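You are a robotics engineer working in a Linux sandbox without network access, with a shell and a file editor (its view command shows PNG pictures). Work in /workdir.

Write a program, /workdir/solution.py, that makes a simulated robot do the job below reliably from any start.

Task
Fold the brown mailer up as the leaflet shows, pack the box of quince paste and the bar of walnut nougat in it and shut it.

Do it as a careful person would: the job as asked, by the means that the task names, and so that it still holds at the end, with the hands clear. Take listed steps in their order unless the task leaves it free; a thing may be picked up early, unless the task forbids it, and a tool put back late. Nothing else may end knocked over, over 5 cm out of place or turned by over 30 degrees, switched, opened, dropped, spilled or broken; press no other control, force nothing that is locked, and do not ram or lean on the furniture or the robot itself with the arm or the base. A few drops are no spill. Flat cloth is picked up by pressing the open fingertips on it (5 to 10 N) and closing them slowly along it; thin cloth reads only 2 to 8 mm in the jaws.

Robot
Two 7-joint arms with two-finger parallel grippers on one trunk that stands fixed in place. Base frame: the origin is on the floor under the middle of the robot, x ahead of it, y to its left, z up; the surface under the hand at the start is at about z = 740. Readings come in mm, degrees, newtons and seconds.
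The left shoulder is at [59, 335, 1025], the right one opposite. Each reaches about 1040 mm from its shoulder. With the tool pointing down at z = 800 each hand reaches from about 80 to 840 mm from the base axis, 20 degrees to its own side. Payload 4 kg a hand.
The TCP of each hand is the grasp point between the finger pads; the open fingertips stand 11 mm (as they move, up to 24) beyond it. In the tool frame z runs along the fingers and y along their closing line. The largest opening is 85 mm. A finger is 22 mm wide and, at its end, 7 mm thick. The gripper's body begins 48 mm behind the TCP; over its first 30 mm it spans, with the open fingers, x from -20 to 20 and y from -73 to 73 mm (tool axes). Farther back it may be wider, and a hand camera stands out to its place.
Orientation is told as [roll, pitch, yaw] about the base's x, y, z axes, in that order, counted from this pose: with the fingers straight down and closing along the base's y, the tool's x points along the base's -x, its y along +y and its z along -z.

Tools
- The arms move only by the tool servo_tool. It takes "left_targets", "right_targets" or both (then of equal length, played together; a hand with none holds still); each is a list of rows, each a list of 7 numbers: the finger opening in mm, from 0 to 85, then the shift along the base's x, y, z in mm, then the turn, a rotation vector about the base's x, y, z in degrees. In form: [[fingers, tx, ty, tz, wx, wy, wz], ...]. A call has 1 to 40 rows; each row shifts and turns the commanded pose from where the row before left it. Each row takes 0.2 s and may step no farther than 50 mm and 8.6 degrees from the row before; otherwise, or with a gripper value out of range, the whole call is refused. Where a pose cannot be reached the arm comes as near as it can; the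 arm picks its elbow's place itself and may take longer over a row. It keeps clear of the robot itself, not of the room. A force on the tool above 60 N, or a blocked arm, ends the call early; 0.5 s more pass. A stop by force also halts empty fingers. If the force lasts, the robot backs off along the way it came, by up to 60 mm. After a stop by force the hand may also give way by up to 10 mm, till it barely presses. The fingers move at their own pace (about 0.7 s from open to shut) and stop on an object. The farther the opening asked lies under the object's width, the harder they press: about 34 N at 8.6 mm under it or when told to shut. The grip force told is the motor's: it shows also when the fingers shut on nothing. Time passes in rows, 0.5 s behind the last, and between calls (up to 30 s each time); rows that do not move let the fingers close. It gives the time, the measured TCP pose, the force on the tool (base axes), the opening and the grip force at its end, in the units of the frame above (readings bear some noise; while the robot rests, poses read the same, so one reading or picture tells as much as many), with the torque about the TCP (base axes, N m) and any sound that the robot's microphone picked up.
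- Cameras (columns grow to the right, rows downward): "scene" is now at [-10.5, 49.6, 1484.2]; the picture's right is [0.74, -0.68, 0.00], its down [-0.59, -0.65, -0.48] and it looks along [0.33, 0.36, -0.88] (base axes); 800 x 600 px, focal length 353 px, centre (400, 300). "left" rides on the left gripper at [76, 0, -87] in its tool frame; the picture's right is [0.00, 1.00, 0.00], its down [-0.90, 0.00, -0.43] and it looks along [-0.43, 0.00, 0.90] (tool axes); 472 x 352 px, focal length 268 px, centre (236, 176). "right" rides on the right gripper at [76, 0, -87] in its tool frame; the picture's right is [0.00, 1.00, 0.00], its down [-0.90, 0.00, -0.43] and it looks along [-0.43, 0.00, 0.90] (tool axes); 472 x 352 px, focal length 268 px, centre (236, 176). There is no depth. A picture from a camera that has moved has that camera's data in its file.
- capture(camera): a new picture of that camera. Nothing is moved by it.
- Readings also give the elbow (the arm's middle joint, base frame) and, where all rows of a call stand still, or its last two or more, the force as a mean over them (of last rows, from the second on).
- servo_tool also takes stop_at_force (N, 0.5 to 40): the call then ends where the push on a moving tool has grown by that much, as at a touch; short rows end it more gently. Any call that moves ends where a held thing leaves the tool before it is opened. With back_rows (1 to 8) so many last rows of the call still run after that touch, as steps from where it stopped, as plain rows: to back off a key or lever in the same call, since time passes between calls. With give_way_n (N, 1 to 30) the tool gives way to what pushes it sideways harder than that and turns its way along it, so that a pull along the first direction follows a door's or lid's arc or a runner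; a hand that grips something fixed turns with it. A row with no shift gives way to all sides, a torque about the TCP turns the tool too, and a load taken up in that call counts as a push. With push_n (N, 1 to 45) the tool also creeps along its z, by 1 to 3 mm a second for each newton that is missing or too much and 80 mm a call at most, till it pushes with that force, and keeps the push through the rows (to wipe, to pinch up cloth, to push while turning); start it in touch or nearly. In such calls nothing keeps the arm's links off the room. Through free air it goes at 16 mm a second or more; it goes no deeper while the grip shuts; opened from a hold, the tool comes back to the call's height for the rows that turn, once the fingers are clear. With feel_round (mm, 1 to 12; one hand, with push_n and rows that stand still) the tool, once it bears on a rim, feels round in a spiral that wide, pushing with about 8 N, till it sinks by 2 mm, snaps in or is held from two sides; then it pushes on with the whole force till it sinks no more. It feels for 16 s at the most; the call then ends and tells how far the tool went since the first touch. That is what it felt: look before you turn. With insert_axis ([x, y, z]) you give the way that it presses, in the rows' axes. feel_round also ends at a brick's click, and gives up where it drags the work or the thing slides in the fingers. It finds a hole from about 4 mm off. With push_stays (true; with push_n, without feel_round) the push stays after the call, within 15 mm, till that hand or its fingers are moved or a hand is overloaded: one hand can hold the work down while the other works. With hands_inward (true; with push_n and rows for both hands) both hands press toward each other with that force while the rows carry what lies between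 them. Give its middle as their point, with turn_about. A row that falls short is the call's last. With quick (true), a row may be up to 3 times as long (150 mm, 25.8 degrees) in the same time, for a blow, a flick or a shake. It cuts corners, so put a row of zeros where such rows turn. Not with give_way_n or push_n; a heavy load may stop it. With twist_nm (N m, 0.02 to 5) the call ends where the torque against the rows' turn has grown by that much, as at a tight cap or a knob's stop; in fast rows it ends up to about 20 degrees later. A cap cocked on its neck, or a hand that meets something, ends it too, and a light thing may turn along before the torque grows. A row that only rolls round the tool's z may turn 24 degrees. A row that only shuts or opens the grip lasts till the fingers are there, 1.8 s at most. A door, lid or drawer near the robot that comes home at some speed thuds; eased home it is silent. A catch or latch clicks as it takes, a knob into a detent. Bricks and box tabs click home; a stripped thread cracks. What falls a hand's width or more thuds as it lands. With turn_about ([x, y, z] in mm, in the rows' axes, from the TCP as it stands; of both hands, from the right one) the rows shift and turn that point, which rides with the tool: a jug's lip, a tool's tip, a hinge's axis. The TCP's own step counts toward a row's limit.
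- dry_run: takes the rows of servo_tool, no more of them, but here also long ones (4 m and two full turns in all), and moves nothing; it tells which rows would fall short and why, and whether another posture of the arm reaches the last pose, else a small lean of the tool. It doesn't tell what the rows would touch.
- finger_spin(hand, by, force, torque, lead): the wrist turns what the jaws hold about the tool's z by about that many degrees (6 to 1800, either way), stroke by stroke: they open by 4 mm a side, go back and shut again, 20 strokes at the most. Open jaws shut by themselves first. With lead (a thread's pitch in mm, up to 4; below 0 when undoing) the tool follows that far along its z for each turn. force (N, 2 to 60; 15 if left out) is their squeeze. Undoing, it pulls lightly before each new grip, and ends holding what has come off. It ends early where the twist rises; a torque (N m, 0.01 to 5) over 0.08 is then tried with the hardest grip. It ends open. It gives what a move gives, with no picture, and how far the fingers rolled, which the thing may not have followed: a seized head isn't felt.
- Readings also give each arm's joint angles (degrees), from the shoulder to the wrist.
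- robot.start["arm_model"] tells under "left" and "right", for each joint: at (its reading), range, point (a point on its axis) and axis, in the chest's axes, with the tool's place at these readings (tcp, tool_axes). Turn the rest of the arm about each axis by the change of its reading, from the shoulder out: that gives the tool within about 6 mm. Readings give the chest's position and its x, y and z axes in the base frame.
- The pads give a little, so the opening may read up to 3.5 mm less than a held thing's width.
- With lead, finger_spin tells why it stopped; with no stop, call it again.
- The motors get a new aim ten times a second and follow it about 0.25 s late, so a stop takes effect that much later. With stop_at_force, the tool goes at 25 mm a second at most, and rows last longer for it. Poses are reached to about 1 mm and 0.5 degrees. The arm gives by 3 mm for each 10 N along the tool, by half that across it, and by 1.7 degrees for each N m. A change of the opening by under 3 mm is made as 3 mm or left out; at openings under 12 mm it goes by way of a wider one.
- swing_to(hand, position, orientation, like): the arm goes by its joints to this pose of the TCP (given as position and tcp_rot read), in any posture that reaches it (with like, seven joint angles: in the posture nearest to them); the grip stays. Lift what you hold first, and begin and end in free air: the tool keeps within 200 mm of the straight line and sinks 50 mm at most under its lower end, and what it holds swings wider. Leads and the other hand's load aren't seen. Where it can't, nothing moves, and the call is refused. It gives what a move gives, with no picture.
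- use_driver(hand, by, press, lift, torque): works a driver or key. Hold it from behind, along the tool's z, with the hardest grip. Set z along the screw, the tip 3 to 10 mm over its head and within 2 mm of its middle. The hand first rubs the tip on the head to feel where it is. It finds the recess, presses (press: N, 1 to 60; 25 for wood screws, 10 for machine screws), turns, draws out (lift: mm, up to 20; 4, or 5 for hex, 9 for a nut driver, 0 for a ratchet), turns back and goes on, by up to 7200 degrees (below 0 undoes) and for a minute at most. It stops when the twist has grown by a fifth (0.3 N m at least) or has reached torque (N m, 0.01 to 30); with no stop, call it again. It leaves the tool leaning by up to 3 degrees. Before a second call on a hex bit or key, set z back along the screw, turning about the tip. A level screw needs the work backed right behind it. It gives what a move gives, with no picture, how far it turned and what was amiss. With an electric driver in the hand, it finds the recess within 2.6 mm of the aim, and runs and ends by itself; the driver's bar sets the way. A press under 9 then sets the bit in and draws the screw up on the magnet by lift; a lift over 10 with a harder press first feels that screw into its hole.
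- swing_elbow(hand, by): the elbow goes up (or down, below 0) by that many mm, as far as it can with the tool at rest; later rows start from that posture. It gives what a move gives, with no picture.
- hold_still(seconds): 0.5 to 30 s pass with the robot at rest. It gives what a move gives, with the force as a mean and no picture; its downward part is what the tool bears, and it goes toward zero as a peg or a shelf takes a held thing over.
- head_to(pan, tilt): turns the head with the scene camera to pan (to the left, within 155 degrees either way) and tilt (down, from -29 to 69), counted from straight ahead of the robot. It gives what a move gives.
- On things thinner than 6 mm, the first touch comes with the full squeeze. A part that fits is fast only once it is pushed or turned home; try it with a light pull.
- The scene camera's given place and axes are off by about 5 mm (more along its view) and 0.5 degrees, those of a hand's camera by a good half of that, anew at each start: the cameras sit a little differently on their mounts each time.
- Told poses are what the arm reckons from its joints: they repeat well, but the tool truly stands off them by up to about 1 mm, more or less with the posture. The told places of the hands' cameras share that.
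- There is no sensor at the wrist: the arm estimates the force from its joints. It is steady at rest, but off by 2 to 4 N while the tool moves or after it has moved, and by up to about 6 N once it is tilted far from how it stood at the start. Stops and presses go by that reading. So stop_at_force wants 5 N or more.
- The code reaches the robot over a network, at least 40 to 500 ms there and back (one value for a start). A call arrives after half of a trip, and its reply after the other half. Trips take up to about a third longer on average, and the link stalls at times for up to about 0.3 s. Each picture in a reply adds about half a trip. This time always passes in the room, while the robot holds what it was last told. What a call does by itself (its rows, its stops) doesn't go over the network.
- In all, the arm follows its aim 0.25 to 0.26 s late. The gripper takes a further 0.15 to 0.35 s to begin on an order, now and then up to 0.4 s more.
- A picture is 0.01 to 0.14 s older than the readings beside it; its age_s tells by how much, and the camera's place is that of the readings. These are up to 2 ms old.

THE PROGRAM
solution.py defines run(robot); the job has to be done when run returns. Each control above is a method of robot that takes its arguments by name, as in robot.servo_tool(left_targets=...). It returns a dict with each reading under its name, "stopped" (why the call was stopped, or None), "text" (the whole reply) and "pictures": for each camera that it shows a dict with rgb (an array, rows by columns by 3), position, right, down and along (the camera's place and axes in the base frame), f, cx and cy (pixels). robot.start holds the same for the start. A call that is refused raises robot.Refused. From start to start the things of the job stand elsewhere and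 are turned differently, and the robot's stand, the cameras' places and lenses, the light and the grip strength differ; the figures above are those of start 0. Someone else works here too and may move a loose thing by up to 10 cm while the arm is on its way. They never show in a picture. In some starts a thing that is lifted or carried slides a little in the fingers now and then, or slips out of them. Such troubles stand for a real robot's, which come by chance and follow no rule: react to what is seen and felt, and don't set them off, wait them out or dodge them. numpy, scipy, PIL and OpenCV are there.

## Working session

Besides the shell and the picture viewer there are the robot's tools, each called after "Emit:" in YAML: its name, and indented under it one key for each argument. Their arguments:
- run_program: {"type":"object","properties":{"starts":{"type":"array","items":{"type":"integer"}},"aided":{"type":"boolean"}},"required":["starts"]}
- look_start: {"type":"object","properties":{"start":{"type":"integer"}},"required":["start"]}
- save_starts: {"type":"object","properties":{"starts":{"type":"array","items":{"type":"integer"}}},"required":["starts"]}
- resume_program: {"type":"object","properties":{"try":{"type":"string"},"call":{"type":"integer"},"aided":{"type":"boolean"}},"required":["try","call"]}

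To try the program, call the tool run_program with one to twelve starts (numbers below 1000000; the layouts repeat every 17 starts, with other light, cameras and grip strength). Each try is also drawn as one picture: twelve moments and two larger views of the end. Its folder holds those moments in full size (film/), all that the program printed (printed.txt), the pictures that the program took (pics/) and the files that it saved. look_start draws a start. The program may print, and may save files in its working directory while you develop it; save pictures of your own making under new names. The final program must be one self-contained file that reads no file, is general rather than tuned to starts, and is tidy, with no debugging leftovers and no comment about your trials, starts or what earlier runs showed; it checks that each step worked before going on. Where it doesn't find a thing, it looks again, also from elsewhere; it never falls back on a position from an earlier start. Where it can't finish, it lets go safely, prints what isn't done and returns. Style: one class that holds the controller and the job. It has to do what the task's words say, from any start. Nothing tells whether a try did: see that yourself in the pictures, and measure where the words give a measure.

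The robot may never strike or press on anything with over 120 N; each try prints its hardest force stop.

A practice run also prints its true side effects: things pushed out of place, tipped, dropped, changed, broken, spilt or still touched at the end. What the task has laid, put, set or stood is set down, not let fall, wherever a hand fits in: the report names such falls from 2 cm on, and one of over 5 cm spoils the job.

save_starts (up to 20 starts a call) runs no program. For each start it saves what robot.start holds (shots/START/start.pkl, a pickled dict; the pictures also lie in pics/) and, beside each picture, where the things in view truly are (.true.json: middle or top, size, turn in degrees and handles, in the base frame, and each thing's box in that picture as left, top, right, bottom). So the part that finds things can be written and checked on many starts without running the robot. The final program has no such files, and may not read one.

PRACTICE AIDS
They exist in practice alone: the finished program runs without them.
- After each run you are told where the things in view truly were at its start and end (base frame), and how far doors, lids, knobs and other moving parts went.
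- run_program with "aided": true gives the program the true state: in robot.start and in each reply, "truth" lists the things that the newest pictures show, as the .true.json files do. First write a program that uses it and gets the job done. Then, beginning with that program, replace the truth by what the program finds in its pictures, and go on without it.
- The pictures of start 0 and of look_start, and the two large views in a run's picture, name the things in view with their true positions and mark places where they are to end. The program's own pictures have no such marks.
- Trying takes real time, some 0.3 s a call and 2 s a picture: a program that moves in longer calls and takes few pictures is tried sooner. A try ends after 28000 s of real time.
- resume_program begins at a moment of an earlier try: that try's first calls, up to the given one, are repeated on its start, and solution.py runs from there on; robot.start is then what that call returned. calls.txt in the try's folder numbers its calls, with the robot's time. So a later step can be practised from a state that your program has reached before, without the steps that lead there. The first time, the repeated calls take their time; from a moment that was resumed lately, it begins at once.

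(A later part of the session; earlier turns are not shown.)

```bash
cd /workdir && sed -n 420,900p solution.py
```

```text
        lean, twist = lean_and_yaw(turn(0, -tilt, 0) @ turn(-side, 0, 0))
        return self.at(point, yaw + twist, lean, gap, offset, grip)

    # ------------------------------------------------------------------ cameras

    def view(self, camera):
        """A new picture, with its colours as (red, yellow, light, hue) against the table's."""
        view = dict(self.call('capture', camera=camera)['pictures'][camera], camera=camera)
        r, g, b = smooth(view['rgb'], 0.8).transpose(2, 0, 1) + 2
        hue = (g ** 0.5 - b ** 0.5) / np.maximum(r ** 0.5 - b ** 0.5, 0.3)
        colour = np.array([np.log(r / g), np.log(g / b), np.log(g), hue])
        wood = (colour[0] > 0.15) & (colour[0] < 0.45) & (colour[1] < 0.75)
        wood &= self.silhouette(view, mailer_panels(self.place, self.bends)) == 0
        if wood.mean() < 0.01:
            raise RuntimeError(f'the {camera} camera shows no table')
        wood &= g > 0.65 * np.percentile(g[wood], 90)
        wood &= hue < np.percentile(hue[wood], 20) + CARD_TINT / 2
        view['colour'] = colour - np.median(colour[:, wood], axis=1)[:, None, None]
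        return view

    def pixels(self, view, points, error=None):
        """Where points show in a view. error is how the left camera sits off its mount."""
        local = (points - view['position']) @ np.transpose([view[axis] for axis in
                                                            ('right', 'down', 'along')])
        if view['camera'] == LEFT:
            error = self.camera_error if error is None else error
            local = (local - error[:3]) @ turn(*error[3:])
        spread = view['f'] * local[..., :2] / np.maximum(local[..., 2:], 1)
        return spread + (view['cx'] - 0.5, view['cy'] - 0.5)

    def silhouette(self, view, bodies, error=None):
        return painted(view['rgb'].shape[:2], [self.pixels(view, body, error) for body in bodies])

    def on_plan(self, view, image, height=0):
        """An image of a view, laid onto the plan at a height over the table."""
        grid = self.pixels(view, np.dstack([PLAN, np.full(PLAN.shape[:2], TABLE + height)]))
        return cv2.remap(image.astype(np.float32), grid.astype(np.float32), None, cv2.INTER_LINEAR)

    def box_inside(self, view):
        return self.silhouette(view, [on_table(self.place, BOX_INSIDE)]) > 0

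    def tint(self, view):
        """How card-like each pixel is, whatever its shade, and where that can be told."""
        red, yellow, light, hue = view['colour']
        wood = (abs(red) < 0.11) & (yellow > -0.14) & (yellow < 0.35) & (light > -0.65)
        shaded_card = (yellow > 0.15) & (yellow < 0.75) & (yellow > 1.5 * red) & (light > -2.4)
        paper = (red + yellow < -0.33) & (light > -0.35) & ~self.box_inside(view)
        paper = grown(grown(grown(paper, 1), -7), 6)
        return hue * ~paper, grown(grown(grown(wood | shaded_card | paper, 1), -1), -2)

    def card_clue(self, view, bodies):
        """1 for card and 0 for table around the expected bodies, and where that is known."""
        tint, known = self.tint(view)
        expected = smooth(self.silhouette(view, bodies), 1.2)
        known &= smooth(expected, 16) > 0.002
        if known.sum() < 500:
            return tint, known * 0
        rows, columns = np.indices(tint.shape) / 300
        terms = np.dstack([expected, rows ** 0, rows, columns, rows ** 2, rows * columns,
                           columns ** 2])
        used = known
        for _ in range(3):
            factors = np.linalg.lstsq(terms[used], tint[used], rcond=None)[0]
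            used = known & (abs(smooth((tint - terms @ factors) * known, 2)) < CARD_TINT / 2)
        contrast = np.clip(factors[0], 0.7 * CARD_TINT, 1.5 * CARD_TINT)
        return np.clip((tint - terms[..., 1:] @ factors[1:]) / contrast, -0.5, 1.5), known

    def thing_clue(self, view, name):
        """1 where the tray or a sweet shows and 0 beside it, and where that is known."""
        red, yellow, light, _ = view['colour']
        orange = (red > 0.16) & (yellow + light / 2 > 0.1) & (light > -1.2)
        robot = grown((red < -0.07) & (light < -1.2), 2)
        if name == TRAY:
            known = ~grown((red < -0.11) | orange, 1) & ~robot
            return np.clip((-0.25 - light) / 0.45, 0, 1), known
        shade = self.box_inside(view)
        robot = grown(grown(robot & ~shade, -4), 12)
        white = (red + yellow < np.where(shade, -0.05, -0.18)) & (light + shade > -0.45) & ~robot
        orange |= shade & (red + yellow > 1.05) & (light > -2)
        label = framed(grown(grown(white, 2), -2) & ~orange, orange)
        if name == QUINCE:
            return np.maximum(orange, 2.0 * label), ~robot & (orange | ~grown(white | label, 2))
        return grown(grown(white & ~label, 4), -4) * 1.0, ~robot

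    def fit(self, views, clue, model, start, spread, step):
        """The values for which the model's silhouettes agree best with the views.

        model gives bodies and a camera error for the values. spread is how far from start
        they are expected, step a change that moves an edge by about a pixel.
        """
        values, start = vec(*start), vec(*start)
        for blur in (6, 3, 1.5):
            clues = [clue(view, model(values)[0]) for view in views]

            def miss(v):
                bodies, error = model(v)
                parts = [smooth(known * (self.silhouette(view, bodies, error) - evidence), blur)
                         for view, (evidence, known) in zip(views, clues)]
                return np.concatenate([part[::2, ::2].ravel() * blur ** 0.5 for part in parts]
                                      + [(v - start) / spread])

            for _ in range(4):
                now = miss(values)
                slopes = np.transpose([miss(values + d) - miss(values - d) for d in np.diag(step)])
                change = 2 * np.linalg.solve(slopes.T @ slopes, slopes.T @ now)
                values = values - np.clip(change, -3 * blur, 3 * blur) * step
                if abs(change).max() < 0.1 * blur:
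                    break
        return values

    @staticmethod
    def search(evidence, bodies_at, headings):
        """The place on the plan where a shape stands out most from its surroundings."""
        best = (-np.inf, None)
        middle = PLAN[PLAN.shape[0] // 2, PLAN.shape[1] // 2]
        for heading in headings:
            shape = plan_mask(bodies_at((*middle, heading)))
            ring = grown(shape > 0.5, 5) & (shape < 0.1)
            score = cv2.filter2D(evidence, -1, shape / shape.sum() - ring / np.float32(ring.sum()),
                                 borderType=cv2.BORDER_CONSTANT)
            spot = np.unravel_index(score.argmax(), score.shape)
            if score[spot] > best[0]:
                best = score[spot], vec(*PLAN[spot], heading)
        return best

    def find_blank(self, view):
        """The place of the flat blank in a view of the whole table, or None."""
        tint, known = self.tint(view)
        evidence = self.on_plan(view, np.clip(tint / CARD_TINT, -0.5, 1.5) * known)
        score, place = self.search(evidence, lambda place: mailer_panels(place, self.bends),
                                   range(-180, 180, 6))
        return place if score > 0.4 else None

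    def find_thing(self, view, name):
        """The place of the tray, or of a sweet near the tray or the mailer, or None."""
        evidence, known = self.thing_clue(view, name)
        if name == TRAY:
            floor, seen = 0, self.on_plan(view, known * (2 * evidence - 1), SIZE[name][2])
        else:
            distance = np.minimum(*[np.linalg.norm(PLAN - place[:2], axis=2)
                                    for place in (self.place, self.things[TRAY])])
            floor, seen = TRAY_FLOOR, self.on_plan(view, evidence, TRAY_FLOOR + SIZE[name][2])
            seen = np.where(self.on_top & (distance < 260), seen, 0.5)
        score, place = self.search(seen, lambda place: [block(name, place)], range(0, 180, 10))
        if score < {TRAY: 0.9, QUINCE: 0.9, NOUGAT: 0.65}[name]:
            return None
        return self.fit([view], lambda *_: (evidence, known),
                        lambda place: ([block(name, place, floor)], None),
                        place, (20, 20, 15), (0.8, 0.8, 1))

    def fit_mailer(self, views, hinges=(), calibrate=False):
        """Updates the mailer's place and the named hinges, or the left camera's error."""
        def model(values):
            bends = {**self.bends, **dict(zip(hinges, values[3:]))}
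            return mailer_panels(values[:3], bends), values[3:] if calibrate else None

        if calibrate:
            rest = self.camera_error, [3] * 3 + [0.35] * 3, [1] * 3 + [0.2] * 3
        else:
            rest = [self.bends[name] for name in hinges], [2] * len(hinges), [1.5] * len(hinges)
        values = self.fit(views, self.card_clue, model, np.r_[self.place, rest[0]],
                          np.r_[30, 30, 10, rest[1]], np.r_[1, 1, 0.4, rest[2]])
        self.place = values[:3]
        self.bends.update(zip(hinges, values[3:]))
        if calibrate:
            self.camera_error = values[3:]

    def look(self, point, yaw, height):
        """A view of a point on the table, with the left fingertips this high over it."""
        point = vec(*point[:2], TABLE)
        offset = vec(*unit(yaw) * (50 - 0.25 * height), height)
        for angle in range(0, 45, 3):
            lean = angle * unit(bearing(self.shoulder(LEFT) - point))
            q = pose(point + turn(-lean[1], lean[0], 0) @ offset, yaw, lean, 85)
            if self.headroom(LEFT, q) > 0:
                break
        self.travel(LEFT, q)
        return self.view(LEFT)

    def check_mailer(self, choices, loose=(), point=(20, 0), yaw=-270, height=280):
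        """Looks at the mailer, and measures its place and the angles of some hinges.

        choices gives, for hinges that were worked on, angles that they may have been left at.
        The loose ones are known to within a few degrees.
        """
        view = self.look(on_table(self.place, (*point, 0)), yaw + self.place[2], height)
        tint, known = self.tint(view)
        evidence = np.clip(tint / CARD_TINT, -0.5, 1.5)

        def outline(place, angles=()):
            bends = {**self.bends, **dict(zip(choices, angles))}
            return self.silhouette(view, mailer_panels(place, bends))

        def match(*state):
            return (known * outline(*state) * (evidence - 0.5)).sum()

        for _ in range(3):
            angles = max(product(*choices.values()), key=lambda angles: match(self.place, angles))
            self.bends.update(zip(choices, angles))
            bare_table = np.average(evidence < 0.3, weights=known * outline(self.place) + 1e-9)
            if bare_table < 0.15:
                break
            for step, count in ((40, 3), (15, 1), (6, 1)):  # it was pushed aside
                shifts = np.arange(-count, count + 1) * step
                nearby = self.place + list(product(shifts, shifts, (-step / 4, 0, step / 4)))
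                self.place = max(nearby, key=match)
        self.fit_mailer([view], [*choices, *loose])
        return view

    def survey(self):
        """Finds the blank, the tray and what stands on the table, with the arms aside."""
        self.travel(RIGHT, RIGHT_PARK, elbow=ELBOW[RIGHT])
        self.travel(LEFT, LEFT_PARK, elbow=ELBOW[LEFT])
        for pan, tilt in ((22, 55), (45, 50), (-5, 50), (22, 35)):
            self.call('head_to', pan=pan, tilt=tilt)
            view = self.view('scene')
            blank, tray = self.find_blank(view), self.find_thing(view, TRAY)
            if blank is not None and tray is not None:
                break
        else:
            raise RuntimeError('the blank and the tray were not both found')
        self.place, self.things[TRAY] = blank, tray
        self.fit_mailer([view])
        known = grown(plan_mask(mailer_panels(self.place, self.bends) + [block(TRAY, tray)]) > 0, 3)
        standing = (smooth(self.on_plan(view, view['colour'][0]), 1) < -0.14) & ~known
        self.blocked = grown(grown(standing, 8), -8)

    def find_table_edges(self):
        """Looks how near the table's front and right edges come to where the hands work."""
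        view = self.look(WORK_AREA, -90, 340)
        red, yellow, light, _ = view['colour']
        floor = self.on_plan(view, smooth(red + yellow + light / 5, 1) < -0.09)
        x, y = PLAN[0, :, 0], PLAN[:, 0, 1]
        ahead = floor[abs(y - WORK_AREA[1] - 80) < 100].mean(0) > 0.75
        beside = floor[:, abs(x - WORK_AREA[0]) < 80].mean(1) > 0.75
        self.front_edge = x[ahead & (x < WORK_AREA[0])].max(initial=x[0]) + PLAN_STEP / 2
        self.right_edge = y[beside & (y < WORK_AREA[1])].max(initial=y[0]) + PLAN_STEP / 2
        self.on_top = (PLAN > (self.front_edge, self.right_edge)).all(2)


    # ------------------------------------------------------------------ making room

    def until(self, done, action, check, what, tries=3):
        """Repeats an action, and a look at what came of it, until it has worked."""
        for _ in range(tries):
            if done():
                return
            try:
                action()
            except (RuntimeError, self.robot.Refused) as hitch:
                print(f'A try to {what} broke off: {hitch}')
                self.withdraw()
            check()
        if not done():
            raise RuntimeError(f'could not {what}')

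    def choose_work_spots(self):
        """Places that both hands reach: one for the flat blank, one for the half-made box.

        Tells whether the tray is in their way.
        """
        def bodies(place):
            finger_room = on_table(place, prism(rectangle(280, 332, -62, 42), 0, 0))
            return mailer_panels(place, self.bends) + [finger_room]

        def cost(place):
            hit = (plan_mask(bodies(place)) * blocked).sum()
            return 3 * hit + abs(place[1] - 245) + 3 * abs(place[0] - x - 10)

        blocked = self.blocked & grown(self.on_top, -12)
        x = max(self.front_edge + 143, 345)
        y = max(self.right_edge + 255, 221)
        self.blank_spot = min((vec(x + dx, y + dy, 0) for dx in (0, 5, 10)
                               for dy in range(0, 121, 8)), key=cost)
        self.box_spot = vec(495, max(self.right_edge + 245, 240), 0)
        room = plan_mask(bodies(self.blank_spot) + bodies(self.box_spot)) > 0
        return (grown(room, 20) * plan_mask([block(TRAY, self.things[TRAY])])).any()

    def locate(self, name):
        """Finds the tray or a sweet from above; where it is gone, from farther off as well."""
        expected = self.things.get(name, self.things[TRAY])
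        for yaw, height in ((-180, CLEAR), (-270, 380), (-180, None)):
            if height is None:
                self.travel(LEFT, LEFT_PARK)
                expected = self.find_thing(self.view('scene'), name)
                if expected is None:
                    break
            place = self.find_thing(self.look(expected, yaw, height or CLEAR), name)
            if place is not None:
                self.things[name] = place
                return
        raise RuntimeError(f'the {name} was not found')

    def slide_tray(self, goal, by_its_end=False):
        """Slides the tray over the table by its rim, until it is seen to be at the goal."""
        def tray():
            x, y, heading = self.things[TRAY]
            return vec(x, y, goal[2] + wrap(heading - goal[2], 180))

        def slide():
            start = tray()
            if by_its_end:
                spot, yaw = (-119, -47), -270
            elif abs(start[2] + goal[2]) < 180:
                spot, yaw = (-60, 69), -180
            else:
                spot, yaw = (60, -69), -360

            def rim(place, gap, grip=None):
                return self.at((*spot, 5.5), yaw, gap=gap, grip=grip, place=place)

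            self.travel(LEFT, raised(rim(start, 26), 25))
            if not self.move(LEFT, rim(start, 26), mm=4, stop_at_force=10):
                raise RuntimeError('a finger landed on the tray')
            self.move(LEFT, *[rim(start, 4, 0)] * 3)
            if self.gap(LEFT) < 1:
                raise RuntimeError('the jaws missed its rim')
            corner = goal
            if abs(start[0] - goal[0]) > 150:
                corner = min(start[0], goal[0]), *(goal if goal[0] > start[0] else start)[1:]
            self.move(LEFT, rim(corner, 4, 0), rim(goal, 4, 0), mm=15, degrees=4)
            self.things[TRAY] = goal.copy()
            self.set_jaws(LEFT, 26)

        self.locate(TRAY)
        if self.tray_home is None:
            self.tray_home = tray()
        self.until(lambda: (abs(tray() - goal) < (15, 15, 5)).all(), slide,
                   lambda: self.locate(TRAY), 'slide the tray', 4)

    def drag_blank(self, goal):
        """Drags the flat blank to the goal with two fingertips pressed on it."""
        def miss():
            self.place[2] = wrap(self.place[2])
            return goal - self.place

        def drag():
            step = np.clip(miss(), (-120, -220, -35), (120, 220, 35))
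            if step[0] < -30:
                step[1:] *= (0.3, 0)  # away from what stands behind it, before it turns
            stroke = 1.25 * step + np.clip(step, (-3, -3, -3), (3, 3, 3))  # the fingertips slip
            yaw = wrap(self.place[2] + 230 - 90, 180) - 230 - self.place[2]
            detour = max(0, 5 * abs(step[2]) - np.hypot(*step[:2]) / 2)  # it turns only as it goes
            start, *way = [self.at((65, 0, -2), yaw, gap=85, place=self.place + shift)
                           for shift in (0, stroke / 2 + (0, min(detour, 90), 0), stroke)]
            self.travel(LEFT, raised(start, 15))
            self.move(LEFT, start, mm=5)
            self.move(LEFT, *way, mm=12, degrees=3)
            self.place = self.place + step

        self.until(lambda: (abs(miss()) < (5, 9, 3.5)).all(), drag, self.check_blank,
                   'drag the blank', 10)

    def blank_view(self, yaw, height=340):
        return self.look(on_table(self.place, (60, 0, 0)), yaw, height)

    def check_blank(self):
        view = self.blank_view(-90)
        place = self.find_blank(view)
        if place is None:
            self.survey()
            view = self.blank_view(-90)
        else:
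            self.place = place
        self.fit_mailer([view])

    def calibrate(self):
        """Views of the blank from three sides tell how the left camera sits on its mount."""
        views = [self.blank_view(yaw, height)
                 for yaw, height in ((-90, 340), (-180, 280), (-270, 340))]
        self.fit_mailer(views, calibrate=True)

    def make_room(self):
        self.survey()
        seen_from_afar = self.place.copy()
        self.check_blank()
        shift = (self.place - seen_from_afar)[:2]
        if np.linalg.norm(shift) < 20:
            self.blocked = np.roll(self.blocked, np.round(shift / PLAN_STEP).astype(int), (1, 0))
        self.find_table_edges()
        tray_in_the_way = self.choose_work_spots()
        if tray_in_the_way:
            side = min(self.right_edge + 80, self.blank_spot[1] - 190)
            self.slide_tray(vec(min(self.blank_spot[0] + 362, FARTHEST_TRAY), side, 0))
        self.drag_blank(self.blank_spot)
        self.calibrate()

    # ------------------------------------------------------------------ folding the walls

    def pin(self, hand, q, force=40):
        """Holds the blank down with closed fingers. The blank goes along if they creep."""
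        self.travel(hand, raised(q, 12), *((CLEAR, ELBOW[LEFT]) if hand == LEFT else (150,)))
        self.move(hand, raised(q, 1.5), mm=6)
        before = self.measured(hand)
        self.press(hand, force)
        self.place[:2] += (self.measured(hand) - before)[:2]

    def lift_edge(self, hand, finger, reach, length, arc):
        """Presses a fingertip against the edge of a flat flap and lifts it by friction.

        finger(x, z) is the pose at x from a hinge, and the edge is expected at reach. arc
        lists angles of the flap, which has the given length, each with how far the aim lies
        inside the edge. Gives the reach as it was felt.
        """
        def lag():
            return (self.measured(hand) - self.aim[hand])[:2] @ outward

        outward = unit(bearing(finger(1, 0) - finger(0, 0)))
        push = arc[0][1]
        for _ in range(4):
            self.move(hand, finger(reach + 10, max(self.aim[hand][2] - TABLE, 10)),
                      finger(reach + 10, 10))
            self.move(hand, finger(reach + 10, -2.5), mm=4)
            ground = self.measured(hand)[2] - TABLE
            felt = reach
            for _ in range(2):
                self.move(hand, finger(felt - push, ground - 3), mm=3)
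                felt = np.clip(felt - push + lag(), reach - 6, reach + 6)
                if lag() > push - 2:
                    break
            self.move(hand, *[finger(*((felt - length, ground) + (length - inside) * unit(angle)))
                              for angle, inside in arc], mm=2.5 if length < 100 else 4)
            if lag() > 2:
                return felt
        raise RuntimeError('its edge slips off the finger')

    def fold_front_wall(self):
        def finger(x, z, lean=0):
            return self.at((-56.5 - x, -30, z), 0, (-lean, 0), offset=(-11, 0))

        def behind(angle, radius, lean):
            return finger(*(chain((radius, 1.5), (angle, -90)) + (0, 1.5)), lean)

        self.pin(LEFT, self.at((42, -30, CARD), -90, (15, 0)))
        self.travel(RIGHT, finger(72, 100), 0)
        edge = self.lift_edge(RIGHT, finger, 65, 65, ((10, 15), (20, 15), (32, 14), (46, 10)))
        self.place[:2] += unit(self.place[2]) * (65 - edge)
        self.move(RIGHT, finger(60, 28), finger(72, 18), finger(72, 4), mm=8)
        self.move(RIGHT, *[finger(*((64.5 - push) * unit(angle) - (0, 13)))
                           for angle, push in ((16, 6), (30, 6), (45, 5), (60, 3), (75, 2))], mm=5)
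        self.move(RIGHT, behind(90, 50, 0), behind(105, 50, 5), behind(120, 48, 12),
                  behind(135, 46, 18), behind(147, 45, 22), mm=5)
        self.move(RIGHT, behind(157, 45, 22), behind(167, 45, 22), mm=3)
        self.move(RIGHT, finger(-25, 42, 18), finger(-5, 50, 10), finger(35, 60), finger(45, 120),
                  mm=12)

    def check_front_wall(self):
        self.park_right()
        self.check_mailer({'front wall': (0, 15, 30, 72, 82)}, ['left front ear'], (40, 0), -90)
        if self.bends['front wall'] > 65:
            self.bends.update({f'{side} front ear': -22 for side in SIGN})

    def fold_back_wall(self):
        """Lifts the far edge of the lid, takes the lid by its wing and folds it over."""
        def finger(x, z):
            return self.at((56.5 + x, -10, z), -360, offset=(11, 0))

        def hand(x, z, lean, gap=70, grip=None):
            return self.at((56.5 + x, 110, z), -90, (lean, 0), gap, (0, gap / 2), grip)

        def pushing(wall, lid, lean, overlap=32):
            return hand(*(chain((65, 94), (wall, lid)) - overlap * unit(90 - lean) + (0, 1.5)),
                        lean)

        def holding(wall, along=62, gap=CARD, grip=0, lean=0):
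            return hand(*(chain((65, along), (wall, 90 - wall - lean)) + 1.5), lean, gap, grip)

        self.travel(LEFT, finger(195, 220), elbow=60)
        self.pin(RIGHT, self.at((-22, -10, 5), 0, (-12, 0)))
        self.move(LEFT, finger(241, 90))
        if chain((65, 168), (self.bends['back wall'], self.bends['lid']))[1] < 18:
            edge = self.lift_edge(LEFT, finger, 233.5, 233.5,
                                  ((4, 8), (8, 8.5), (14, 9), (22, 11), (28, 14)))
            self.place[:2] += unit(self.place[2]) * (edge - 233.5)
            self.move(LEFT, finger(228, 50), mm=15)
        self.move(LEFT, finger(240, 30), finger(240, 3), mm=15)
        self.move(LEFT, *[finger(*(228 * unit(angle) - (0, 17)))
                          for angle in (5, 12, 20, 30, 40, 55)], mm=10)
        self.move(LEFT, *[finger(*(radius * unit(angle) - (0, 17)))
                          for angle, radius in ((40, 232), (25, 236), (15, 245))],
                  finger(235, 130), finger(220, 200), mm=25)
```

```bash
cd /workdir && sed -n 900,1413p solution.py
```

```text
                  finger(235, 130), finger(220, 200), mm=25)
        self.travel(LEFT, hand(180, 200, 12), 0)
        self.move(LEFT, hand(175, 30, 12), hand(168, 5, 12), mm=30)
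        self.move(LEFT, pushing(8, 14, 12, 34), pushing(18, 24, 12), pushing(34, 31, 8),
                  pushing(52, 36, 0), mm=10)
        self.move(LEFT, holding(52, gap=10, grip=10), jaw=8)
        self.move(LEFT, *[holding(52)] * 4)
        if self.gap(LEFT) < 1.2:
            raise RuntimeError('the lid is not in the jaws')
        self.move(LEFT, holding(62, 65), holding(75, 68), holding(90, 69), mm=5)
        for along in range(62, 40, -5):
            self.move(LEFT, holding(90, along), mm=4)
            if self.force(LEFT)[2] > 5:
                break
        along = self.measured(LEFT)[2] - TABLE - 66
        self.move(LEFT, *[holding(wall, along) for wall in (90, 105, 120, 130, 140, 150, 160)],
                  mm=5)
        self.move(LEFT, *[holding(wall, along) for wall in (140, 125, 110, 95)],
                  holding(80, along, lean=8), mm=10, degrees=4)
        self.set_jaws(LEFT, 20)
        self.move(LEFT, raised(self.aim[LEFT], 10) + np.r_[70 * unit(self.place[2] + 90), [0] * 8])

    def check_back_wall(self):
        self.park_right()
        self.check_mailer({'back wall': range(0, 90, 8), 'lid': range(-20, 40, 10)},
                          ['front wall', 'tuck flap'], (40, 0), -90, 300)

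    def fold_ear(self, hand, end):
        side, way = SIGN[hand], 1 if end == 'back' else -1
        cos, sin = unit(72 if end == 'back' else 78)
        up, inward, out = vec(way * cos, 0, sin), vec(-way * sin, 0, cos), vec(0, side, 0)

        def behind(angle, clear=0, radius=38):
            along = unit(angle) @ (out, inward)
            normal = unit(angle - 90) @ (out, inward)
            finger = 11 * abs(normal[0]) + 5 * abs(side * normal[1] - normal[2])
            height = np.interp(angle, (45, 110), (30, 18))  # low down, it spares the wall
            point = (way * 56.5, side * 90, 1.5) + height * up + radius * along
            return self.at(point + normal * (1.5 + clear + finger), YAW_ALONG[hand], (0, side * 45))

        self.move(hand, raised(behind(-20, 24, 68), 90), behind(-20, 24, 68), behind(-20, 20))
        self.move(hand, *map(behind, (-20, 0, 20, 45, 70, 90, 110, 130, 145, 160)), mm=7)
        self.move(hand, behind(130, 4), behind(100, 4), behind(70, 8), behind(70, 30),
                  raised(behind(70, 45), 70), mm=15)

    def fold_ears(self, hand):
        beside = self.at((0, SIGN[hand] * 220, 160), YAW_ALONG[hand], (0, SIGN[hand] * 45))
        if hand == LEFT:
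            self.travel(LEFT, beside, elbow=60)
            self.pin(RIGHT, self.at((-15, -10, 5), 0, (-8, 0)))
        else:
            self.pin(LEFT, self.at((-5, 50, CARD), -90))
            self.travel(RIGHT, beside, 0)
        for end in ('back', 'front'):
            if self.bends[f'{hand} {end} ear'] < 50:
                self.fold_ear(hand, end)

    def check_ears(self, hand):
        self.park_right()
        self.check_mailer({f'{hand} {end} ear': (-20, 0, 30, 76) for end in ('back', 'front')},
                          ['front wall', 'back wall', 'lid'], (10, 0),
                          -90 if hand == LEFT else -270, 300)

    def crease_side_wall(self, hand):
        """Lifts a side wall by its edge, pushes it upright and creases its inner half down."""
        side, edge = SIGN[hand], 134.5

        def finger(y, z, lean=0, gap=0, thickness=6.5):
            return self.at((0, side * (93.2 + y), z), YAW_ALONG[hand], (0, side * lean), gap,
                           (0, -side * (gap / 2 + thickness)))

        def face(outer, inner, along=28):
            return chain((65.1, 6.9, along, 1.5), (outer, 10, inner, -90)) + (0, 1.5)

        if self.bends[f'{hand} inner wall'] < 10:
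            edge = self.lift_edge(hand, finger, edge, 62,
                                  ((10, 11.5), (20, 11.5), (30, 10.5), (42, 8), (52, 6)))
            self.bends[f'{hand} inner wall'] = 50
            self.move(hand, finger(128, 32), finger(142, 20), mm=10)
        self.move(hand, finger(142, 20), finger(142, 4), mm=15)
        self.move(hand, finger(edge - 5, 4), finger(edge - 14.5, 27), finger(104, 36, 20),
                  finger(88, 40, 30), finger(*face(10, 65), 30), mm=5, degrees=5)
        self.move(hand, finger(*face(25, 62), 30), finger(*face(45, 60), 25),
                  finger(*face(65, 60), 15, 12), finger(*face(80, 60, 31), 10, 34), mm=7, jaw=5)
        self.move(hand, finger(*face(85, 68, 37), 10, 44), finger(*face(85, 86, 38), 8, 45),
                  mm=6, jaw=5)
        y, z = face(86, 105, 35)
        self.move(hand, finger(y, z, 0, 9.5 - y, 0), mm=3, jaw=3)
        away = finger(*face(77, 55, 41), 10, 60, 22)
        self.move(hand, finger(*face(85, 86, 41), 8, 48), away, raised(away, 70), mm=12, jaw=6)

    def hold_ears(self):
        """The left hand presses on the left ears and, as it closes, stands both long walls up."""
        def on_ears(angle, radius=61):
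            x, z = radius * unit(angle) + (56.5, 1.5)
            gap = min(2 * x - 7, x + 85 - widest)
            return self.at((x - gap / 2 - 3.5, 99, z), -90, gap=gap)

        first = min(self.bends['back wall'] + 30, 100)  # just behind the back ear's corner
        widest = 56.5 + 76 * unit(first)[0]
        self.travel(LEFT, raised(on_ears(first, 76), 60), 0)
        self.move(LEFT, on_ears(first, 76))
        self.move(LEFT, on_ears(first + 7, 64), mm=3, jaw=4)
        for angle in np.linspace(first + 14, 135, 5):
            self.move(LEFT, on_ears(angle), mm=3, jaw=4)
        self.press(LEFT, 22)

    def latch_side_wall(self, hand):
        """Forks the creased wall, folds it double and presses its tabs home with the palm."""
        side, tilt = SIGN[hand], 37

        def behind(outer, lean=25, gap=56, back=0):
            y, z = chain((52, 1.5), (outer, -90)) + (0, 1.5) + back * unit(outer - lean)
            return self.at((28, side * (93.2 + y), z), YAW_ALONG[hand],
                           (0, side * (lean + 90 - outer)), gap, (0, side * gap / 2))

        def fork(gap, z, tilt=tilt, y=1.5, grip=None):
            return self.at((28, side * (93.2 + y), z + 11 * unit(tilt)[1]), YAW_ALONG[hand],
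                           (-tilt, 0), gap, (0, side * gap / 2), grip)

        def push(grip):
            for _ in range(9):
                depth = np.clip((47 - self.force(hand)[2]) / ARM_STIFFNESS, 1, 5)
                q = raised(self.aim[hand], -depth)
                q[:2] += self.force(hand)[:2] / 2
                q[GRIP] = grip
                self.move(hand, q, mm=depth / 3)
                if self.force(hand)[2] > 37:
                    return

        self.move(hand, raised(behind(50, back=70), 50), behind(36, 15, back=70), behind(36, 15),
                  mm=20)
        self.move(hand, *map(behind, (46, 55, 65, 75, 83, 91)), mm=6)
        self.move(hand, behind(91, 12, 46), fork(35, 53, 0), mm=5, jaw=4, degrees=4)
        self.move(hand, fork(33, 46, 10), fork(38, 25, 15), fork(38, 8, 15), mm=5, jaw=4, degrees=5)
        self.clicked = False
        self.move(hand, fork(26, 6, 15), fork(14, 7, 15), mm=2, jaw=2.5)
        self.move(hand, fork(14, 14), mm=3, degrees=4)
        self.move(hand, *[fork(10, 12, grip=8.3)] * 4, mm=0.5)
        if self.gap(hand) < 11 and self.reading[hand + '_gripper_force'] < 2:
            raise RuntimeError('the wall is not between the jaws')
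        for grip in (8.3, 13, 5, 13, 5, 13):  # the tabs find their slots as the jaws work the wall
            push(grip)
            if grip == 13:
                if hand == RIGHT:
                    self.rise(LEFT, 170)
                if self.clicked:
                    break
        z = self.measured(hand)[2] - TABLE - 11 * unit(tilt)[1]
        self.move(hand, fork(16, z, y=4.5), fork(30, 25, y=12), mm=5)
        self.rise(hand, 130)

    def hold_wall(self, hand, x=0, tilt=0, slide_to=None):
        """Takes a finished side wall in the jaws and presses the box down by it."""
        def grasp(gap, grip=None):
            return self.at((x, SIGN[hand] * 89.8, 30), YAW_ALONG[hand], (-tilt, 0), gap, grip=grip)

        self.travel(hand, raised(grasp(30), 80), CLEAR if hand == LEFT else 130)
        self.move(hand, grasp(30), mm=25)
        self.move(hand, *[grasp(10, 0)] * 2)
        if not 6 < self.gap(hand) < 14:
            raise RuntimeError(f'the {hand} wall is not where it was seen')
        if slide_to is not None:
            self.place = slide_to.copy()
            self.move(hand, grasp(10, 0), mm=15, degrees=4)
        self.press(hand, 30)
        self.place[:2] += (self.measured(hand) - grasp(10))[:2]

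    def fold_side_wall(self, hand):
        if hand == RIGHT:
            self.pin(LEFT, self.at((-5, 50, CARD), -90))
            self.travel(RIGHT, self.at((0, -240, 120), 0), 0)
        else:
            self.travel(LEFT, self.at((0, 300, CLEAR), self.aim[LEFT][YAW]))
            self.hold_wall(RIGHT, slide_to=self.box_spot)
            self.travel(LEFT, self.at((0, 240, 140), -360), elbow=60)
        if self.bends[f'{hand} outer wall'] < 25:
            self.crease_side_wall(hand)
        if hand == RIGHT:
            self.hold_ears()
        self.latch_side_wall(hand)
        if hand == LEFT:
            self.let_go(RIGHT, 26)

    def check_side_wall(self, hand):
        self.park_right()
        if self.clicked:
            self.clicked = False
            self.bends.update({f'{hand} {name}': 90 for name in (
                'outer wall', 'wall top', 'inner wall', 'front ear', 'back ear')})
            self.bends.update({'front wall': 90, 'back wall': 90, 'lid': -15})
            self.check_mailer(OPEN_LID, ['tuck flap'], (10, 0), -270, 300)
        else:
            inner = self.bends[f'{hand} inner wall']
            self.check_mailer({f'{hand} outer wall': range(0, 81, 10), **OPEN_LID,
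                               f'{hand} inner wall': (inner / 3, inner, 2 * inner)},
                              ['front wall', 'back wall'] if hand == RIGHT else [],
                              (10, SIGN[hand] * 20), -90 if hand == LEFT else -270, 320)

    def fold_walls(self):
        bends = self.bends
        self.until(lambda: bends['front wall'] > 65, self.fold_front_wall, self.check_front_wall,
                   'fold the front wall', 5)
        if self.blank_spot[0] > FARTHEST_BLANK:
            self.drag_blank(vec(FARTHEST_BLANK - 10, *self.blank_spot[1:]))
        self.until(lambda: bends['back wall'] > 58, self.fold_back_wall, self.check_back_wall,
                   'fold the back wall', 5)
        for hand in (LEFT, RIGHT):
            self.until(lambda: min(bends[f'{hand} front ear'], bends[f'{hand} back ear']) > 50,
                       lambda: self.fold_ears(hand), lambda: self.check_ears(hand),
                       f'fold the {hand} ears')
        for hand in (RIGHT, LEFT):
            self.until(lambda: bends[f'{hand} wall top'] == 90, lambda: self.fold_side_wall(hand),
                       lambda: self.check_side_wall(hand), f'lock the {hand} wall')

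    # ------------------------------------------------------------------ packing

    def in_mailer_frame(self, points):
        return (points - on_table(self.place, (0, 0, 0))) @ turn(0, 0, self.place[2])

    def is_packed(self, name):
        """Whether a sweet lies in the box, clear of where the flaps of the lid will go."""
        x, y, _ = self.in_mailer_frame(block(name, self.things[name])).T
        return x.min() > -49 and x.max() < 60 and abs(y).max() < 80

    def take(self, name):
        """Hovers over a sweet until it is seen to lie still, and grips it."""
        width, opening, yaw, shift = GRASP[name]

        def grasp(grip):
            x, y, heading = self.things[name]
            return self.at((0, 0, 9.5), yaw, gap=width, offset=(shift, 0), grip=grip,
                           place=(x, y, wrap(heading, 180)))

        for clear in (CLEAR, 0, 0, 0):
            hover = raised(grasp(85), 95)
            self.travel(LEFT, hover, clear)
            place = self.find_thing(self.view(LEFT), name)
            if place is None:
                raise RuntimeError('it is no longer there')
            self.things[name] = place
            if np.linalg.norm((grasp(85) - hover)[:2]) < 12:
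                break
        self.move(LEFT, raised(grasp(opening), 70))
        self.move(LEFT, grasp(opening), mm=5, stop_at_force=8)
        if self.aim[LEFT][2] > TABLE + 14:
            raise RuntimeError('a finger landed on something')
        for squeeze in np.arange(0.9, 6, 0.3):  # a firm grip would dent it
            self.set_jaws(LEFT, width, width - squeeze)
            if self.reading['left_gripper_force'] > 1.4:
                break
            self.set_jaws(LEFT, width, width + 5)
        else:
            raise RuntimeError('it is not between the jaws')
        self.carrying = True
        self.carry(name, raised(self.aim[LEFT], 30))

    def carry(self, name, *poses):
        """Moves with a sweet, and keeps track of where it would lie if it slipped out."""
        try:
            self.move(LEFT, *poses, mm=20, degrees=6)
        finally:
            self.things[name][:2] = self.aim[LEFT][:2]
        if self.reading['left_gripper_force'] < 0.5:
            raise RuntimeError('it is no longer in the jaws')

    def set_down(self):
        """Lowers what the left hand carries until it bears on something, and lets go."""
        self.move(LEFT, raised(self.aim[LEFT], TABLE + 2 - self.aim[LEFT][2]), mm=2,
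                  stop_at_force=6)
        self.carrying = False
        self.set_jaws(LEFT, self.aim[LEFT][GAP], min(self.aim[LEFT][GAP] + 9, 85))
        self.move(LEFT, raised(self.aim[LEFT], 90), mm=15)

    def put_in(self, name):
        (width, _, _, shift), ((x, y), yaw, lean) = GRASP[name], BERTH[name]

        def held(*point, lean=(0, 0)):
            return self.at(point, yaw, lean, width, (shift, 0), self.aim[LEFT][GRIP])

        self.take(name)
        if self.in_mailer_frame(self.aim[LEFT][:3])[1] < -150:
            self.carry(name, held(-20, -175, 40), held(-20, -170, 92))
        else:
            self.carry(name, raised(self.aim[LEFT], 55))
        self.carry(name, held(-10, y, 92, lean=np.minimum(lean, 0)),
                   held(x, y, 85, lean=np.minimum(lean, 0)), held(x, y, 35, lean=lean))
        self.set_down()

    def check_sweets(self):
        """Looks into the box, and seeks elsewhere what is not seen there."""
        view = self.check_mailer(OPEN_LID, point=(0, 0))
        for name in (QUINCE, NOUGAT):
            place = self.find_thing(view, name)
            if place is not None:
                self.things[name] = place
            if place is None or not self.is_packed(name):
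                self.locate(name)

    def pack(self):
        x, y, _ = self.things[TRAY]
        if np.linalg.norm((x + 60, y) - self.shoulder(LEFT)[:2]) > 640:
            side = np.clip(y, self.place[1] - 260, self.place[1] - 190)
            self.slide_tray(vec(440, side, 0), by_its_end=True)
        for name in (QUINCE, NOUGAT):
            self.locate(name)
        for name in (QUINCE, NOUGAT) * 4:  # by turns, as one may lie in the way of the other
            with suppress(RuntimeError):
                self.until(lambda: self.is_packed(name), lambda: self.put_in(name),
                           self.check_sweets, f'pack the {name}', 1)
        for name in (QUINCE, NOUGAT):
            if not self.is_packed(name):
                raise RuntimeError(f'could not pack the {name}')

    # ------------------------------------------------------------------ shutting

    def roll_wing(self, hand):
        """Takes a wing of the lid in the jaws and rolls it inward."""
        side = SIGN[hand]

        def holding(angle, gap=CARD, grip=0, lid=0, lean=20):
            out = vec(-unit(angle)[1], side * unit(angle)[0])
            x, z = on_lid(lid, 65)
            return self.at((*((x, side * 82) + 33 * out), z), YAW_ACROSS[hand] + side * angle,
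                           lean * out, gap, grip=grip)

        astride = holding(0, 70, 70, self.bends['lid'] + 3)
        self.travel(hand, raised(astride, 115), 0)
        self.move(hand, astride, mm=25)
        self.move(hand, holding(0, 8, 8), holding(0), holding(0), mm=4, jaw=10)
        if self.gap(hand) < 1.2:
            raise RuntimeError('the wing is not in the jaws')
        self.move(hand, *map(holding, range(15, 91, 15)), holding(117), holding(132, lean=16),
                  mm=8, degrees=6)
        self.move(hand, *map(holding, (110, 90, 72)), mm=12)
        released = holding(72, 40, 40, -7)
        self.move(hand, released, released, raised(released, 120), mm=25)

    def pinch_wing(self, hand):
        """Pinches a half-folded wing flat against the lid, so that it springs back to square."""
        side = SIGN[hand]

        def around(angle, behind, out=0, higher=0, grip=None, lid=-10):
            across, depth = chain((34, 1.5), (angle, -90))
            gap = depth + 1.5 + behind
            x, z = on_lid(lid, 66, 90, depth)
            return self.tilted((x, side * (82 + across + out), z + higher), YAW_ACROSS[hand], -10,
                               side * 70, gap, (0, side * gap / 2), grip)

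        lid = min(self.bends['lid'] + 7, -10)
        self.travel(hand, around(66, 12, 70, 70, lid=lid), 0)
        self.move(hand, around(66, 12, 20, lid=lid))
        self.move(hand, around(66, 12, lid=lid), around(85, 12), around(102, 10), around(120, 6),
                  around(140, 2), around(155, 0), mm=4, jaw=4)
        self.move(hand, *[around(172, 0, grip=0)] * 3, mm=4, jaw=4)
        if 1.8 * CARD < self.gap(hand) < 4 * CARD:
            self.bends[f'{hand} lid wing'] = 93
        self.move(hand, around(150, 4), around(120, 10), around(95, 12), around(80, 12),
                  mm=8, jaw=6)
        self.move(hand, around(80, 12, 70, 50), mm=15)

    def fold_wing(self, hand):
        self.travel(LEFT, self.at((-20, 200, CLEAR), -270))
        self.hold_wall(OTHER[hand], -36, 12)
        if self.bends[f'{hand} lid wing'] < 40:
            self.roll_wing(hand)
        self.pinch_wing(hand)
        self.let_go(OTHER[hand], 26)

    def check_wing(self, hand):
        wing = f'{hand} lid wing'
        self.park_right()
        self.check_mailer({wing: (0, 20, 45, 93 if self.bends[wing] > 82 else 66), **OPEN_LID},
                          ['tuck flap'], (20, 0), -90 if hand == LEFT else -270, 290)

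    def hold_rim(self, hand):
        """Holds the box down from the side, by the top of a wall, clear of the lid's way."""
        def on_rim(z, out=0):
            return self.at((-5, SIGN[hand] * (89.5 + out), z), YAW_ACROSS[hand],
                           (0, SIGN[hand] * 84), 44, (-11, 0))

        self.travel(hand, on_rim(130, 70), 0)
        self.move(hand, on_rim(80, 10), on_rim(76), mm=25)
        self.move(hand, on_rim(54), mm=3)
        if self.measured(hand)[2] < TABLE + 61:
            raise RuntimeError(f'the fingers missed the {hand} wall')

    def leave_rim(self, hand):
        self.move(hand, raised(self.aim[hand], 30), mm=10)
        self.move(hand, raised(self.aim[hand], 60) + np.eye(10)[1] * SIGN[hand] * 70)

    def crease_tuck_flap(self):
        """Bends the tuck flap in the jaws. A lid that stands half shut is bent back by it."""
        def holding(lid, flap, gap=CARD, grip=0, down=24, aside=0):
            x, z = on_lid(lid, LID_LENGTH, flap, down)
            return self.tilted((x, -15 - aside, z), -90, np.clip(lid + flap, 0, 92), -35, gap,
                               grip=grip)

        now = self.bends['lid'], self.bends['tuck flap']
        bent, sprung_back = (-14 - max(0, now[0] + 10) / 2, 104), (-7, 52)
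        self.hold_rim(LEFT)
        self.travel(RIGHT, holding(*now, 55, 55, 84, 100), 0)
        self.move(RIGHT, holding(*now, 55, 55, 74, 40), holding(*now, 55, 55), mm=25)
        self.move(RIGHT, holding(*now, 8, 8), *[holding(*now)] * 3, mm=5, jaw=10)
        if self.gap(RIGHT) < 1.2:
            raise RuntimeError('the flap is not in the jaws')
        way = *np.linspace(now, bent, 11), *np.linspace(bent, sprung_back, 5)
        self.move(RIGHT, *[holding(*angles) for angles in way], mm=12, degrees=6)
        self.move(RIGHT, *[holding(*sprung_back, 30, 30)] * 2,
                  holding(*sprung_back, 30, 30, 90, 50), mm=12)
        self.leave_rim(LEFT)

    def check_tuck_flap(self):
        self.park_right()
        self.check_mailer({'tuck flap': (-8, 10, 30, 50), 'lid': range(-25, 60, 15)}, [], (60, 0),
                          -270, 300)

    def fold_tuck_flap(self):
        self.until(lambda: self.bends['tuck flap'] > 35 and self.bends['lid'] < 8,
                   self.crease_tuck_flap, self.check_tuck_flap, 'fold the tuck flap')

    def ease_lid(self, poses):
        """Takes the left hand through the poses, as long as the lid gives way to it."""
        for q in poses:
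            if not self.move(LEFT, q, mm=5, jaw=4, degrees=4, stop_at_force=15):
                self.bends.update({f'{hand} lid wing': 66 for hand in SIGN})
                raise RuntimeError('a flap caught on a wall')

    def tuck_in(self):
        """A finger on the tuck flap lowers the lid and steers the flap behind the front wall."""
        def on_flap(lid, flap, tilt, gap, out=0, higher=0):
            x, z = on_lid(lid, LID_LENGTH, flap, 34, 1.5 + out)
            finger = 7 if lid + flap - tilt < 90 else 0
            return self.tilted((x, 0, z + higher), -270, tilt, 15, gap, (0, gap / 2 + finger))

        self.travel(LEFT, on_flap(self.bends['lid'], 45, 0, 60, 10, 60))
        self.move(LEFT, on_flap(self.bends['lid'], 45, 0, 60, 10), mm=25)
        self.ease_lid([on_flap(*stage) for stage in (
            (-5, 54, 0, 60), (15, 63, 0, 60), (28, 73, 0, 60), (38, 85, 5, 60), (46, 102, 10, 55),
            (50, 118, 15, 50), (58, 119, 18, 48), (64, 115, 20, 48), (70, 108, 22, 48))])

    def check_lid(self):
        self.park_right()
        self.check_mailer({'lid': (-10, 15, 30, 45, 60, 75, 91), 'tuck flap': (40, 55, 89)}, [],
                          (0, 0), -180, 280)

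    def close_lid(self):
        def on_top(x, z, tilt):
            return self.tilted((x, 0, z), -270, tilt, 15, 60, (0, -30))

        if self.bends['lid'] < 65:
            if self.bends['lid'] > 8:
                self.fold_tuck_flap()
            for hand in (LEFT, RIGHT):
                self.until(lambda: self.bends[f'{hand} lid wing'] > 82,
                           lambda: self.fold_wing(hand), lambda: self.check_wing(hand),
                           f'fold the {hand} wing')
            self.fold_tuck_flap()
            self.hold_rim(RIGHT)
            self.tuck_in()
        else:
            self.hold_rim(RIGHT)
            self.travel(LEFT, on_top(-8, 120, 22))
        self.ease_lid([on_top(-8, 93, 22), on_top(-12, 84, 18), on_top(-12, 74, 12)])
        self.move(LEFT, on_top(-12, 63, 10), mm=3, stop_at_force=15)
        self.rise(LEFT, 170)
        self.leave_rim(RIGHT)

    def shut(self):
        self.until(lambda: self.bends['lid'] > 84, self.close_lid, self.check_lid, 'shut the lid')

    # ------------------------------------------------------------------ the whole job

    def push_box_to(self, y):
        """Pushes the shut box to the left, with both fingers flat on its right wall."""
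        def beside(shift):
            return self.at((0, shift - 104, 25), -270, gap=85)

        way = y - self.place[1]
        self.travel(LEFT, raised(beside(-20), 90), 170)
        if not self.move(LEFT, beside(-20), mm=5, stop_at_force=8):
            raise RuntimeError('a finger landed on something')
        self.move(LEFT, beside(0), mm=5)
        self.move(LEFT, beside(way), mm=15)
        self.move(LEFT, beside(way - 20), raised(beside(way - 20), 90))
        self.place[:2] += way * unit(self.place[2] + 90)

    def tidy_up(self):
        """Puts the tray back where it stood, with the box out of its way."""
        if self.tray_home is not None:
            clear = block(TRAY, self.tray_home)[:, 1].max() + 160
            self.until(lambda: self.place[1] > clear - 15, lambda: self.push_box_to(clear),
                       self.check_lid, 'push the box aside')
            self.slide_tray(self.tray_home)

    def work(self):
        stages = [('make room for the blank', self.make_room),
                  ('fold up the walls', self.fold_walls),
                  ('pack the sweets', self.pack),
                  ('shut the mailer', self.shut),
                  ('put the tray back', self.tidy_up)]
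        try:
            while stages:
                stages[0][1]()
                del stages[0]
            print('The mailer is folded up, packed and shut.')
        except (RuntimeError, self.robot.Refused) as failure:
            print(f'Giving up: {failure}. Not done: {", ".join(what for what, _ in stages)}.')
        with suppress(RuntimeError, self.robot.Refused):
            self.withdraw()


def run(robot):
    MailerJob(robot).work()
```

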